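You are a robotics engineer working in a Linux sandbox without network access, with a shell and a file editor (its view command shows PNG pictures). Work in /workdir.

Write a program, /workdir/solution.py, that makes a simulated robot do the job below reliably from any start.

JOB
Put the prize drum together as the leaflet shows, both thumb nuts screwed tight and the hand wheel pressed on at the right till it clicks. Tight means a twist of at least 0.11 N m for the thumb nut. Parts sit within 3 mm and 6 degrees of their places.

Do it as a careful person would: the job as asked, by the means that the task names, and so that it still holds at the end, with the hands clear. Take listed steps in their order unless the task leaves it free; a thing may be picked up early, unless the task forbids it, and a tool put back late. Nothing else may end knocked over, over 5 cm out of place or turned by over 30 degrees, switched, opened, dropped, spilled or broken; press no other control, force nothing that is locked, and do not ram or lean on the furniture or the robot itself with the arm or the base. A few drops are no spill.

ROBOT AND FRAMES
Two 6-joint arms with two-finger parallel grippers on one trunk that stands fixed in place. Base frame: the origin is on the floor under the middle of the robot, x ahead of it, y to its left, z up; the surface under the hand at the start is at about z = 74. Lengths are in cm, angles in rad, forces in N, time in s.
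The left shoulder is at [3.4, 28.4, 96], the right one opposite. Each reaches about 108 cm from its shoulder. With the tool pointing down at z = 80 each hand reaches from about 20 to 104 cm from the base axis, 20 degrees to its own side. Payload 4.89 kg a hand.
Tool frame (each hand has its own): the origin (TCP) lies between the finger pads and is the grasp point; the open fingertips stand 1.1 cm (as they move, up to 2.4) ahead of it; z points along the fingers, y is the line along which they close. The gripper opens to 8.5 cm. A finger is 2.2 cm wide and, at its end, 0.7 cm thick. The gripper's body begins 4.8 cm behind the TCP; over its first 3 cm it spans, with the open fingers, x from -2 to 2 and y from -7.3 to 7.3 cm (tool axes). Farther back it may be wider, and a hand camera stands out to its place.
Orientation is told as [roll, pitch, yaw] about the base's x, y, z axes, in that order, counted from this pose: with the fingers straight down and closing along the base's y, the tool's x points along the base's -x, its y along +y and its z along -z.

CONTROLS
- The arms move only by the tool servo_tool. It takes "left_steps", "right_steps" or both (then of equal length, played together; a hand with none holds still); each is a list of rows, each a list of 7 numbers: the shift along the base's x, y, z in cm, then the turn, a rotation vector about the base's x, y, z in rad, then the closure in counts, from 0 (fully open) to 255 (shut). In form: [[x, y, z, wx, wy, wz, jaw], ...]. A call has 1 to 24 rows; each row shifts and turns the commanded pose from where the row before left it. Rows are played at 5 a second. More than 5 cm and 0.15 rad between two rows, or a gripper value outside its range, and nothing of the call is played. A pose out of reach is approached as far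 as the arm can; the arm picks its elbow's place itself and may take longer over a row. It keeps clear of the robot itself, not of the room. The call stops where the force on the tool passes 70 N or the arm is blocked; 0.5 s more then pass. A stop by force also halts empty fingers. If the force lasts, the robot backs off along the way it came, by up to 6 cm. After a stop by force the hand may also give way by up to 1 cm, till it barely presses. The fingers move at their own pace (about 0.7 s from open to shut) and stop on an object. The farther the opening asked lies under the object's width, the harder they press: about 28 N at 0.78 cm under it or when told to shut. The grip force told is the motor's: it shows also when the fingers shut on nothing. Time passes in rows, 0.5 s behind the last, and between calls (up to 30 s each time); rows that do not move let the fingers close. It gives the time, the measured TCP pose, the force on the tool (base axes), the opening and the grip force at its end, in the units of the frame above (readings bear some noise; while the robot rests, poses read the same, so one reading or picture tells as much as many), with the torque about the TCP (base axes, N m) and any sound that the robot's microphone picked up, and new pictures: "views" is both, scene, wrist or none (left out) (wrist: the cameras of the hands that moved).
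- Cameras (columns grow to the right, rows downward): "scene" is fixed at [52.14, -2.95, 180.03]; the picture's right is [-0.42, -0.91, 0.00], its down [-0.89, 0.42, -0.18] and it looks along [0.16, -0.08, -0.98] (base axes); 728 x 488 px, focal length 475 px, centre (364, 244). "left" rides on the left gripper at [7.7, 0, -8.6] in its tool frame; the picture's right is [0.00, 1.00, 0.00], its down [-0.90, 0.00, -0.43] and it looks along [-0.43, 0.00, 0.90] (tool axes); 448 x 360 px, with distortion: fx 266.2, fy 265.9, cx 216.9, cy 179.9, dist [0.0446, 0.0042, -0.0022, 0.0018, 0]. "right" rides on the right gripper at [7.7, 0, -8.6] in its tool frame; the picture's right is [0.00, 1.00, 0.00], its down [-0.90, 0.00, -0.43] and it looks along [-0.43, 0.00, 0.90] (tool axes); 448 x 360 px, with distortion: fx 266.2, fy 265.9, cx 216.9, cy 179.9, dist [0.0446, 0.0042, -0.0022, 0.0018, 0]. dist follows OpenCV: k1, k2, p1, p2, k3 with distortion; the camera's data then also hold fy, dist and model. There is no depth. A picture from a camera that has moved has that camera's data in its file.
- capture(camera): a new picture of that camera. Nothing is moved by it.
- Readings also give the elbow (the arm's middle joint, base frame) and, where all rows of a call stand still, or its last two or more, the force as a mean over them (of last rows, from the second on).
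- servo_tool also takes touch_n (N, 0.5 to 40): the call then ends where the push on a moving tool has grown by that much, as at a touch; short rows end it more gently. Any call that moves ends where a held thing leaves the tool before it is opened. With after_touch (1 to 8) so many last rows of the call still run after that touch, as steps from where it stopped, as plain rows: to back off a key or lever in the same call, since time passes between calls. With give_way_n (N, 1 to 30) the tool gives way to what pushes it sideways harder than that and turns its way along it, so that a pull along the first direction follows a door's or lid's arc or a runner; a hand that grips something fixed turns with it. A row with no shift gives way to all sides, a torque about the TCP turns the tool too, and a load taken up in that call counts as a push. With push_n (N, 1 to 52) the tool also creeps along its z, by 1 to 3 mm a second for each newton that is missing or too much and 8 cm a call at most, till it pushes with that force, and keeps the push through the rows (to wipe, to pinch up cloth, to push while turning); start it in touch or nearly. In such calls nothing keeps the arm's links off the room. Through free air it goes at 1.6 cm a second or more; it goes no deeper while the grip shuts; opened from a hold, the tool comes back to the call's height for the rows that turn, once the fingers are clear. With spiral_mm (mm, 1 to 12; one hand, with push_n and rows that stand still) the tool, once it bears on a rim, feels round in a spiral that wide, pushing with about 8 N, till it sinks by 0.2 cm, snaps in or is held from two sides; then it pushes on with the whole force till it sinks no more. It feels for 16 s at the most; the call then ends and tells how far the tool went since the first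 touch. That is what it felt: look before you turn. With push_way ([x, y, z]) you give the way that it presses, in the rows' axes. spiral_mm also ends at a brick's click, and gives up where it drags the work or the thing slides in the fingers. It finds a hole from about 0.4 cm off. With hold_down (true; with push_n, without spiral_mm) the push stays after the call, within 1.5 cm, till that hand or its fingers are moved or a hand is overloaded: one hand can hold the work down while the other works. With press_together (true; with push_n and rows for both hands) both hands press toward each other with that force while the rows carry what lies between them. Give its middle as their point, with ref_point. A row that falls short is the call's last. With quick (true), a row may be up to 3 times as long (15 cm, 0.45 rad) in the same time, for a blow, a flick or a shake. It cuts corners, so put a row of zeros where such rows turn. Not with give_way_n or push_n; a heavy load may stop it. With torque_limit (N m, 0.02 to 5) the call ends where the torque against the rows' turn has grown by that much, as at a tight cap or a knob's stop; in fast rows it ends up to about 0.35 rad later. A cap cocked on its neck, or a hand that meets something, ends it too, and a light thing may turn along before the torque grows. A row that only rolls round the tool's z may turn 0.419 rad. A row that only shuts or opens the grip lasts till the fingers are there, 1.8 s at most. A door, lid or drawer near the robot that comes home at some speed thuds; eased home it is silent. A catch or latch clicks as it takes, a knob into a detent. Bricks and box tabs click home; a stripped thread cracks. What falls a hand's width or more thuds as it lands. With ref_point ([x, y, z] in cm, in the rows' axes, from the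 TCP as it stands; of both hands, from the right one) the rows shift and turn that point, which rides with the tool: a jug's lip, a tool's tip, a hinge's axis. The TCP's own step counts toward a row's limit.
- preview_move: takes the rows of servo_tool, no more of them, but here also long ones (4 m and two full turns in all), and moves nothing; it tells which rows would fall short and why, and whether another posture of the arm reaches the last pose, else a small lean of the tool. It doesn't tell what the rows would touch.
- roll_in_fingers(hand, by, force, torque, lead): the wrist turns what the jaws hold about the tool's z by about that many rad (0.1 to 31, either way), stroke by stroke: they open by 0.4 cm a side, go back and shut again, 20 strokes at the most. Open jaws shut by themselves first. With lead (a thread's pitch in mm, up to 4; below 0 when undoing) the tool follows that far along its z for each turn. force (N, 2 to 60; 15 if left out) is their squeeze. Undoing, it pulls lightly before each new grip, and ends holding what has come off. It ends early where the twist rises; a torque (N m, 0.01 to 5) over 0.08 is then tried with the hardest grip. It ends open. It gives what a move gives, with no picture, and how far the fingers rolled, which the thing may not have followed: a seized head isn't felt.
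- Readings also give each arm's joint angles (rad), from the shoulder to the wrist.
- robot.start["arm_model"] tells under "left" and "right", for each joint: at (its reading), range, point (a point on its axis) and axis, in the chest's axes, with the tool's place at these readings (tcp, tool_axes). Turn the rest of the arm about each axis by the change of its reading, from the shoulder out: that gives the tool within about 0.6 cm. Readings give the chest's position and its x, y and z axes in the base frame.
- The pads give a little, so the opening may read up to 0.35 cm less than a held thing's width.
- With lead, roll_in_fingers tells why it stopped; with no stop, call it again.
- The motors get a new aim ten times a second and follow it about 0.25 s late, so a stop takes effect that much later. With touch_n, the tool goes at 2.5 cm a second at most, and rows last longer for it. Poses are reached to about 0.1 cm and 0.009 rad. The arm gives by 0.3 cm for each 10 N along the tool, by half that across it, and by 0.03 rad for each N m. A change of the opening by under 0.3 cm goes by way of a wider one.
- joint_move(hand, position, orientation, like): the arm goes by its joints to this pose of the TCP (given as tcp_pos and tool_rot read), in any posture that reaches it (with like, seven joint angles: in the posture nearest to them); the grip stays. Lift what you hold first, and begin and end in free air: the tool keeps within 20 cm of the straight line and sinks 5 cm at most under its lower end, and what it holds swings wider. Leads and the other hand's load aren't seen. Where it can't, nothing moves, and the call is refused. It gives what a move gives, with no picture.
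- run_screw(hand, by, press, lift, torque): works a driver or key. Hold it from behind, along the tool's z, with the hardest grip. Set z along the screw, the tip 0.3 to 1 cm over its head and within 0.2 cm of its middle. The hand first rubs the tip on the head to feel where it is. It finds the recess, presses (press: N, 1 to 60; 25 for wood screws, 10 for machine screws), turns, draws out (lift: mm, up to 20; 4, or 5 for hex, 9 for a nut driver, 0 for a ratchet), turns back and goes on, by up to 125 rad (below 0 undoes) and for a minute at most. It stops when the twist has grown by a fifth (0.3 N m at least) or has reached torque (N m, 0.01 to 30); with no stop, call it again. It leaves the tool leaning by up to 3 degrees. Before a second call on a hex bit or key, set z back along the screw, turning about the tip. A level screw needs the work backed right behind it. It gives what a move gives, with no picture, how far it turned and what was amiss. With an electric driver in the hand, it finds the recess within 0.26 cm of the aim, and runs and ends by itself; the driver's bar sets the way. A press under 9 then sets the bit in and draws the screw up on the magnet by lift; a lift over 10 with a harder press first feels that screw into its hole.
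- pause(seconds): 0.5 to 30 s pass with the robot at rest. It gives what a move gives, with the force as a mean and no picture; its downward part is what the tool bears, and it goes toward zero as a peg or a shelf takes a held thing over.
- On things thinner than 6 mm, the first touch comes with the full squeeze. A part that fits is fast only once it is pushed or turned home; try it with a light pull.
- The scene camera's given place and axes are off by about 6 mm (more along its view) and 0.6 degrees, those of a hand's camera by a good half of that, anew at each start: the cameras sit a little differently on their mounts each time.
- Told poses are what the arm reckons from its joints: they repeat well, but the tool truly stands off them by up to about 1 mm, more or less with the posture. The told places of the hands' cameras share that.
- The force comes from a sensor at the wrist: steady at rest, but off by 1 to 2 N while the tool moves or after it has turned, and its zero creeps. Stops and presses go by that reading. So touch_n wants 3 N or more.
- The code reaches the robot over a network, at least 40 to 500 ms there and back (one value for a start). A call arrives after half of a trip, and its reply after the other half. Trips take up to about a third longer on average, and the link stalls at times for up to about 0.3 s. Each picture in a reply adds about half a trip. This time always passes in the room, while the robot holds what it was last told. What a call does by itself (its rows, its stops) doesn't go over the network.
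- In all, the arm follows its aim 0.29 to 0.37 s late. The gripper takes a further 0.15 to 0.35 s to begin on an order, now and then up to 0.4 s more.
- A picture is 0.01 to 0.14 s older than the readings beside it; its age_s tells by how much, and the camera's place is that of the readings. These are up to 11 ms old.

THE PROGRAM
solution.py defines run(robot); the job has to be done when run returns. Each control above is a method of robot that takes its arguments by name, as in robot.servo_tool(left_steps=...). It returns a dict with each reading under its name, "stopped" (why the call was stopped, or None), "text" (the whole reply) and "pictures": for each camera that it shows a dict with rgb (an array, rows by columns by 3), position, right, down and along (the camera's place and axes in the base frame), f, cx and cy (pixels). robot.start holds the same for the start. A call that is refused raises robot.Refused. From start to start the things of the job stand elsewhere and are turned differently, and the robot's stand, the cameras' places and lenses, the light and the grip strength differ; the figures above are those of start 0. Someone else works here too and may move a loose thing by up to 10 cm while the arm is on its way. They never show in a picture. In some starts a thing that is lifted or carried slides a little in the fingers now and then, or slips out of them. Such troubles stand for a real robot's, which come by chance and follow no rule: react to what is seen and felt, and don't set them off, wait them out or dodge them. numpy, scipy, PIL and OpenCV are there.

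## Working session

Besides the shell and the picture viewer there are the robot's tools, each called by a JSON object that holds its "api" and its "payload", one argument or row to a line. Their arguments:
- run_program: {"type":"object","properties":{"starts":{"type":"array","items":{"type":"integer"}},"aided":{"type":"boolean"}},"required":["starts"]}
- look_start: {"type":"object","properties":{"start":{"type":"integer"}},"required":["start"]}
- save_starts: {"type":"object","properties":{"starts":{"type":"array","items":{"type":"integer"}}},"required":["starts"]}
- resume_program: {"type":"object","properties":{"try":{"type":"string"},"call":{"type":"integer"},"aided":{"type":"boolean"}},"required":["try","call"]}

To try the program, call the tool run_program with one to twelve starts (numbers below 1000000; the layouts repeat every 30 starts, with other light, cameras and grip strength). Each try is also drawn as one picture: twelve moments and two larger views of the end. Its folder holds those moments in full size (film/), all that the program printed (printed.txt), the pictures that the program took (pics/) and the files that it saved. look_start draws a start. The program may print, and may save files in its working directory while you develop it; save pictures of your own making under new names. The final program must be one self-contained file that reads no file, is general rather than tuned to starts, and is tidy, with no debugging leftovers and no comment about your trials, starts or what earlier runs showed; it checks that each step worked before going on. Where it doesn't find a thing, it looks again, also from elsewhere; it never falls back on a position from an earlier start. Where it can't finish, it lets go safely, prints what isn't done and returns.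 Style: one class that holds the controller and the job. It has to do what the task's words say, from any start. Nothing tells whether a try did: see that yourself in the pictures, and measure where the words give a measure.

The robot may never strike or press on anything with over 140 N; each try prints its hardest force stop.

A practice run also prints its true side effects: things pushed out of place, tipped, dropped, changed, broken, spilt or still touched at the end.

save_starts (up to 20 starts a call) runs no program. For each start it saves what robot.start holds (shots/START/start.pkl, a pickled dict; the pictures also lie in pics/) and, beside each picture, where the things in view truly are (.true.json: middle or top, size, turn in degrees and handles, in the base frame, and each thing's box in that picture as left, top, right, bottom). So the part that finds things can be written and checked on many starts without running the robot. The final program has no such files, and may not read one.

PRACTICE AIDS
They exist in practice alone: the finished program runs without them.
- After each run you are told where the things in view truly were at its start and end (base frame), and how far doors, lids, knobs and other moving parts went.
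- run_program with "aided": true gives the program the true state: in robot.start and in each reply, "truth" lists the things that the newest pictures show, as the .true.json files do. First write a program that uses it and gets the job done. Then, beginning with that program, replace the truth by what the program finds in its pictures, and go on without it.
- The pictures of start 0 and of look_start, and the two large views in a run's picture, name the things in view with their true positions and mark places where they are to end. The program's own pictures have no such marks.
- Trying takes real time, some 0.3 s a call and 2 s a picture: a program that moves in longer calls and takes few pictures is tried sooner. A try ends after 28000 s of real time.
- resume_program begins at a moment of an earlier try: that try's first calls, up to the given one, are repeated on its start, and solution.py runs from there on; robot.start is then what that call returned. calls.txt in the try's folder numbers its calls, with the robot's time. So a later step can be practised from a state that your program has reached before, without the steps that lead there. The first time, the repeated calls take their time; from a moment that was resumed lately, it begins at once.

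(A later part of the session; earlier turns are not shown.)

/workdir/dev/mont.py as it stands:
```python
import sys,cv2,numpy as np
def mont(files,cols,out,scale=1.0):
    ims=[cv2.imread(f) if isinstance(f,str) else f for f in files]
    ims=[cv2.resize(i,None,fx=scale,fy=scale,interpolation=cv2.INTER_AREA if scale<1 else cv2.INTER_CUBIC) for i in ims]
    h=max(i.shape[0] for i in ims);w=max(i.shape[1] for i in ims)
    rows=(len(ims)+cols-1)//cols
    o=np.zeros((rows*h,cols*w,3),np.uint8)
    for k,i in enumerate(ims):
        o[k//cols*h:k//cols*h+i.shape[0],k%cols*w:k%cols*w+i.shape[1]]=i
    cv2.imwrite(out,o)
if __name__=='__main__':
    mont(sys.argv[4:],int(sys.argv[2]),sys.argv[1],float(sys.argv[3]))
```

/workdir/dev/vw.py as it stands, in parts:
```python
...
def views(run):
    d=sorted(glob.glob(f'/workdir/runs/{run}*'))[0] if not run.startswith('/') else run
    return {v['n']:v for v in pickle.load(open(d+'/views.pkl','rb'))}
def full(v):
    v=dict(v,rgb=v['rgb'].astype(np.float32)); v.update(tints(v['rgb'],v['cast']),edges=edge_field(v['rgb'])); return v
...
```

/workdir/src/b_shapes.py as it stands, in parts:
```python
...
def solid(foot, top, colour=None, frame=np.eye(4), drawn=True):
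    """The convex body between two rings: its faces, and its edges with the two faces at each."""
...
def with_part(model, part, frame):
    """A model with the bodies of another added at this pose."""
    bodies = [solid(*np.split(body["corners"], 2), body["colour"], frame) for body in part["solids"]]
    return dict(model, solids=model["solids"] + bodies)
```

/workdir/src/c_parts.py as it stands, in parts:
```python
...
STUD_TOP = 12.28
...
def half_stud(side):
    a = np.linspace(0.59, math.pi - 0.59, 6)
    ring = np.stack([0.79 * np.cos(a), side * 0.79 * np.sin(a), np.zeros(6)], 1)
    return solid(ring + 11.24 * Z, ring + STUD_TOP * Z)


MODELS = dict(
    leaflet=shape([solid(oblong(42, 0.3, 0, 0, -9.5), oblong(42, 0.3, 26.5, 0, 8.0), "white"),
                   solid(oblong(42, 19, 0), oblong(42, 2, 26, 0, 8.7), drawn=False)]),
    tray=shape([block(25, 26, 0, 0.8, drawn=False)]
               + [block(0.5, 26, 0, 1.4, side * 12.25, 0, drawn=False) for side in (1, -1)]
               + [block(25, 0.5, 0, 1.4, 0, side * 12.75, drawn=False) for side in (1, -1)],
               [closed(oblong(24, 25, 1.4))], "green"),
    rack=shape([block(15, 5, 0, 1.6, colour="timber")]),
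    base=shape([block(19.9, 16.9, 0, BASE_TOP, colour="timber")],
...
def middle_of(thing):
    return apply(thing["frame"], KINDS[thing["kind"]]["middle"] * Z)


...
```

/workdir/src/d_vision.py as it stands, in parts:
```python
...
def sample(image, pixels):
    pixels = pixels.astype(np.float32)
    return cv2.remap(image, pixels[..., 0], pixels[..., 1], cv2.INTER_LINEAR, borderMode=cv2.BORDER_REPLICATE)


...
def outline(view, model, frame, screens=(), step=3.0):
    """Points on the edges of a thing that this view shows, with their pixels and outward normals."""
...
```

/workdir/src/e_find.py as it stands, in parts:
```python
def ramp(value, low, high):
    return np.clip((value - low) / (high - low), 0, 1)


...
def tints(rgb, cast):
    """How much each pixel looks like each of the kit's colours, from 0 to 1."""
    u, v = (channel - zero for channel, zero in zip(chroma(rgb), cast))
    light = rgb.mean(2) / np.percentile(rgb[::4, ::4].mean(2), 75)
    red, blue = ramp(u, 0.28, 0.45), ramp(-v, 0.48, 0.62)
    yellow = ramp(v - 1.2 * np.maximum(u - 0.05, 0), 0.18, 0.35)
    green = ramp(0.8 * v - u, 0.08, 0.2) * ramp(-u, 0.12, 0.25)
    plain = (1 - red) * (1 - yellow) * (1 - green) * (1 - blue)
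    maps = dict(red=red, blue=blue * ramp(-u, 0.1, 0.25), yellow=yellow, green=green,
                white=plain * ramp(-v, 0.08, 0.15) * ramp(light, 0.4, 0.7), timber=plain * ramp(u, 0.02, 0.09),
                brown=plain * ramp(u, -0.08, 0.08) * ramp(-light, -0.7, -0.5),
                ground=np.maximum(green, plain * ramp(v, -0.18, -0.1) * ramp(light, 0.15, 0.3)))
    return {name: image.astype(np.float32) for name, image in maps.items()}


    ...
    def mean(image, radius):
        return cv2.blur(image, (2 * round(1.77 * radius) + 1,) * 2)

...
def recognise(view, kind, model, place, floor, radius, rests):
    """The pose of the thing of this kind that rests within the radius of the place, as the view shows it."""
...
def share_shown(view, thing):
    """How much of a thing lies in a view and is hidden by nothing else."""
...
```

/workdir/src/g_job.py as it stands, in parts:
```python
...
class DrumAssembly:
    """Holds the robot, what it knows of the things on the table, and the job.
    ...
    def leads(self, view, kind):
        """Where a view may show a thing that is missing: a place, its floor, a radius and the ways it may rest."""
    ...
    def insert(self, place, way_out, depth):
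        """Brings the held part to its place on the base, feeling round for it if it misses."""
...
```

```bash
cd /workdir; python - <<'E'
import re
def sub(f,a,b,n=1):
    s=open(f).read(); assert s.count(a)>=1,(f,a); open(f,'w').write(s.replace(a,b))
sub('src/c_parts.py','"brown"','"timber"')
sub('src/c_parts.py','return solid(ring + 11.24 * Z, ring + STUD_TOP * Z)','return solid(ring + 11.24 * Z, ring + STUD_TOP * Z, "yellow")')
sub('src/e_find.py','''                brown=plain * ramp(u, -0.08, 0.08) * ramp(-light, -0.7, -0.5),\n''','')
sub('src/b_shapes.py','body["colour"], frame) for','body["colour"], frame, body["drawn"]) for')
E
cat > dev/p1.py <<'E'
import sys; sys.path.insert(0,'/workdir/dev')
from vw import *
import time
kind=sys.argv[2]; NAME=dict(post='drum post',nut='thumb nut',dish='catch dish',wheel='hand wheel',drum='prize drum')[kind]
V=views(sys.argv[1]); ns=[int(a) for a in sys.argv[3].split(',')] if sys.argv[3:] else V
for n in ns:
    v=V[n]
    if v['load'] or not v['truth'] or not v['expected'][kind]: continue
    v=full(v); things=[t for t in v['things'] if t['kind']!=kind]
    if not things: continue
    sc=dict(v,screens=v['screens']+[(t['frame'],t['model']['solids']) for t in things])
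    T=[t for t in v['truth'] if t['name']==NAME]
    J=DrumAssembly.__new__(DrumAssembly); J.things=things
    out=[]; t0=time.time()
    for place,floor,radius,rests in J.leads(sc,kind):
        th=recognise(sc,kind,MODELS[kind],place,floor,radius,rests)
        if not th: continue
        d=min([np.linalg.norm(middle_of(th)-t['centre']) for t in T]+[99])
        if d<1.5 or th['match']>0.5: out.append('%s r%d m%.2f s%.2f L%.0f'%('T' if d<1.5 else 'f',sum(th['rest'][:2]),th['match'],th['support'],th['length']))
    print(n,v['name'][0],len(T),' | '.join(out),'%.0fs'%(time.time()-t0))
E
python dev/p1.py 015_start1 post
```

```text
4 r 2 f r90 m0.66 s0.39 L76 | f r90 m0.56 s0.39 L78 | f r90 m0.69 s0.57 L147 | f r90 m0.84 s0.62 L137 | f r90 m0.86 s0.65 L97 | f r90 m0.62 s0.38 L60 4s
5 r 2 f r90 m0.60 s0.35 L93 | f r90 m0.59 s0.32 L110 | f r90 m0.59 s0.32 L110 | f r90 m0.59 s0.35 L93 4s
6 l 2 T r0 m0.85 s0.90 L92 | T r0 m0.69 s0.78 L112 | f r90 m0.56 s0.51 L99 | f r90 m0.60 s0.69 L73 | f r90 m0.62 s0.54 L140 | f r90 m0.62 s0.54 L140 | f r90 m0.75 s0.71 L68 | f r0 m0.78 s0.68 L37 3s
7 l 2 T r0 m1.05 s0.96 L39 | f r90 m0.70 s0.39 L226 | f r90 m0.79 s0.58 L214 | f r90 m0.71 s0.46 L203 | f r90 m0.59 s0.78 L120 | f r90 m0.70 s0.61 L154 4s
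9 l 2 f r90 m0.55 s0.31 L119 | f r90 m0.70 s0.51 L266 | f r90 m0.72 s0.53 L263 | f r90 m0.64 s0.49 L261 | f r90 m0.53 s0.38 L161 4s
10 r 2 T r0 m1.00 s0.90 L173 | T r0 m0.63 s0.81 L183 | f r90 m0.63 s0.64 L70 | T r0 m0.76 s0.62 L174 | f r90 m0.89 s0.53 L85 | f r90 m0.92 s1.00 L4 | f r90 m0.60 s0.37 L105 | f r90 m0.97 s1.00 L6 4s
11 s 2 T r0 m0.43 s0.84 L61 | T r90 m0.95 s0.91 L90 | f r90 m0.85 s0.64 L65 | f r90 m0.85 s0.64 L65 | f r90 m0.77 s0.59 L75 | f r90 m0.64 s0.57 L75 | T r90 m0.95 s0.91 L90 4s
12 r 2 f r90 m0.57 s0.41 L77 | f r90 m0.74 s0.45 L70 | f r0 m0.52 s0.26 L31 | f r90 m0.78 s0.62 L147 | f r90 m0.79 s0.59 L152 | f r90 m0.79 s0.59 L152 4s
13 r 2 f r90 m0.54 s0.28 L128 | f r90 m0.51 s0.28 L120 | f r90 m0.54 s0.28 L128 | f r90 m0.54 s0.28 L128 4s
14 l 2 T r0 m0.68 s0.81 L112 | f r90 m0.52 s0.48 L125 | T r90 m1.19 s0.84 L152 | T r90 m1.19 s0.84 L152 | f r90 m0.56 s0.69 L80 | f r90 m0.62 s0.54 L141 | f r90 m0.62 s0.44 L32 4s
15 l 2 T r0 m1.00 s0.89 L199 | T r0 m0.78 s0.66 L206 | T r90 m1.47 s0.88 L106 | f r90 m0.67 s0.72 L77 | f r90 m0.70 s0.46 L130 | f r90 m0.77 s0.70 L8 | T r90 m1.47 s0.88 L106 4s
17 l 2 f r90 m0.76 s0.63 L63 | f r90 m0.61 s0.38 L147 | f r0 m0.62 s0.86 L13 | f r90 m0.54 s0.53 L150 4s
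18 l 2 f r90 m0.93 s0.63 L116 | T r90 m1.20 s0.93 L209 | T r90 m1.20 s0.93 L209 | T r90 m1.20 s0.93 L209 | f r90 m0.74 s0.59 L8 | f r90 m0.51 s0.62 L53 4s
19 s 2 T r90 m0.85 s0.94 L91 | f r90 m0.88 s0.67 L62 | f r90 m0.88 s0.67 L62 | f r90 m0.83 s0.67 L63 | f r90 m0.83 s0.67 L63 | f r90 m0.58 s0.42 L71 4s
20 r 2 f r90 m0.53 s0.56 L52 | f r90 m0.79 s0.66 L43 | f r90 m0.72 s0.58 L158 | f r0 m0.53 s0.45 L136 | f r90 m0.81 s0.65 L136 | f r0 m0.56 s0.27 L27 4s
21 r 2 f r90 m0.53 s0.28 L128 4s
22 l 2 f r90 m0.56 s0.46 L99 | f r90 m0.58 s0.68 L81 | T r90 m1.20 s0.89 L168 | f r90 m0.62 s0.51 L141 | f r90 m0.78 s0.70 L70 | T r90 m1.19 s0.89 L168 4s
23 s 2 f r90 m0.75 s0.66 L78 | T r90 m0.84 s0.92 L91 | f r90 m0.76 s0.61 L75 | f r90 m0.75 s0.66 L78 | f r90 m0.97 s0.71 L30 | f r90 m0.64 s0.56 L75 4s
24 r 2 f r0 m0.67 s1.00 L13 | f r0 m0.52 s0.27 L32 | f r90 m0.81 s0.65 L136 | f r90 m0.72 s0.59 L154 | f r0 m0.51 s0.42 L142 4s
25 r 2 f r90 m0.53 s0.28 L128 5s
26 l 2 T r90 m1.22 s0.90 L169 | f r90 m0.67 s0.71 L67 | T r90 m1.22 s0.90 L169 | f r90 m0.61 s0.54 L141 | f r90 m0.61 s0.54 L141 5s
27 r 2 f r90 m0.64 s0.48 L50 | f r90 m0.50 s0.60 L29 1s
28 r 2 f r0 m0.80 s0.70 L57 | f r0 m0.78 s0.71 L63 | f r0 m0.61 s0.62 L123 | f r0 m0.75 s0.71 L55 3s
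29 r 2 f r90 m0.76 s0.55 L118 | f r0 m0.81 s0.95 L25 | f r90 m1.01 s0.72 L83 | f r90 m0.67 s0.47 L119 | f r0 m0.74 s0.81 L54 | f r0 m0.79 s0.96 L43 4s
30 r 2 f r0 m0.56 s0.27 L44 | f r90 m0.66 s0.48 L143 | f r90 m0.79 s0.58 L98 | f r90 m0.70 s0.53 L142 | f r90 m0.70 s0.53 L142 5s
31 r 2 f r90 m0.69 s0.51 L136 | f r90 m0.77 s0.35 L48 | f r90 m0.64 s0.56 L126 | f r90 m0.63 s0.53 L124 4s
32 r 2 f r90 m0.68 s0.42 L120 4s
33 l 2 f r90 m0.75 s0.62 L56 | T r90 m1.16 s0.86 L151 | f r90 m0.63 s0.68 L58 | T r90 m1.16 s0.86 L151 | f r90 m0.55 s0.66 L79 | f r90 m0.65 s0.57 L41 4s
34 l 2 T r90 m1.22 s0.95 L208 | T r90 m1.22 s0.95 L209 | T r90 m1.22 s0.95 L209 | f r90 m0.52 s0.49 L198 | T r90 m0.72 s0.48 L188 5s
36 l 2 T r0 m1.21 s0.93 L168 | f r90 m0.54 s0.45 L149 | f r90 m0.75 s0.62 L132 | f r90 m0.69 s0.60 L143 | f r90 m0.83 s0.86 L14 4s
38 l 2 f r0 m1.05 s1.00 L23 | f r90 m0.53 s0.39 L205 5s
```

```bash
cd /workdir; python - <<'E'
s=open('dev/p1.py').read()
s=s.replace("        if d<1.5 or th['match']>0.5: out.append('%s r%d m%.2f s%.2f L%.0f'%('T' if d<1.5 else 'f',sum(th['rest'][:2]),th['match'],th['support'],th['length']))",
"""        l=outline(sc,th['model'],th['frame']); col=''
        for c in sorted(set(l['colours'])-{None}):
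            o=l['colours']==c; col+=' %s%.2f'%(c[0],sample(sc[c],(l['pixels'][o]-2*l['normals'][o])[None]).mean())
        t='%s r%d m%.2f s%.2f sh%.1f%s'%('T' if d<1.5 else 'f',sum(th['rest'][:2]),th['match'],th['support'],share_shown(sc,th),col)
        if (d<1.5 or th['match']>0.5 and th['support']>0.62 and share_shown(sc,th)>0.5) and t not in out: out.append(t)""")
open('dev/p1.py','w').write(s)
E
python dev/p1.py 015_start1 post 4,6,7,10,11,14,15,18,19,20,22,23,28,29,34,36,38
```

```text
4 r 2  4s
6 l 2 T r0 m0.85 s0.90 sh0.9 t0.47 y0.50 | T r0 m0.69 s0.78 sh0.9 t0.59 y0.56 | f r90 m0.60 s0.69 sh0.5 t0.77 y0.00 4s
7 l 2 T r0 m1.05 s0.96 sh0.0 t0.97 4s
10 r 2 T r0 m1.00 s0.90 sh0.9 t0.92 y0.69 | T r0 m0.63 s0.81 sh0.9 t0.86 y0.55 | f r90 m0.63 s0.64 sh0.9 t0.95 y0.26 | T r0 m0.76 s0.62 sh0.9 t0.71 y0.33 4s
11 s 2 T r0 m0.43 s0.84 sh0.9 t0.77 y0.11 | T r90 m0.95 s0.91 sh1.0 t0.82 y0.05 | f r90 m0.85 s0.64 sh0.5 t0.98 y0.00 4s
14 l 2 T r0 m0.68 s0.81 sh0.9 t0.55 y0.62 | T r90 m1.19 s0.84 sh1.0 t0.95 y0.79 | f r90 m0.56 s0.69 sh0.5 t0.78 y0.00 4s
15 l 2 T r0 m1.00 s0.89 sh0.9 t0.90 y0.78 | T r0 m0.78 s0.66 sh0.9 t0.78 y0.64 | T r90 m1.47 s0.88 sh0.1 t1.00 | f r90 m0.67 s0.72 sh0.9 t0.92 y0.50 4s
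18 l 2 T r90 m1.20 s0.93 sh1.0 t0.95 y0.71 4s
19 s 2 T r90 m0.85 s0.94 sh1.0 t0.61 y0.00 | f r90 m0.83 s0.67 sh0.6 t0.97 y0.00 4s
20 r 2 f r90 m0.81 s0.65 sh0.6 t0.85 4s
22 l 2 f r90 m0.58 s0.68 sh0.5 t0.76 y0.00 | T r90 m1.20 s0.89 sh1.0 t0.96 y0.55 | T r90 m1.19 s0.89 sh1.0 t0.96 y0.55 5s
23 s 2 f r90 m0.75 s0.66 sh0.9 t0.82 y0.00 | T r90 m0.84 s0.92 sh1.0 t0.59 y0.01 | f r90 m0.97 s0.71 sh0.8 t0.92 y0.46 4s
28 r 2  3s
29 r 2  4s
34 l 2 T r90 m1.22 s0.95 sh1.0 t0.94 y0.72 | T r90 m1.22 s0.95 sh1.0 t0.94 y0.73 | T r90 m0.72 s0.48 sh1.0 t0.79 y0.00 5s
36 l 2 T r0 m1.21 s0.93 sh1.0 t0.90 y0.86 4s
38 l 2  5s
```

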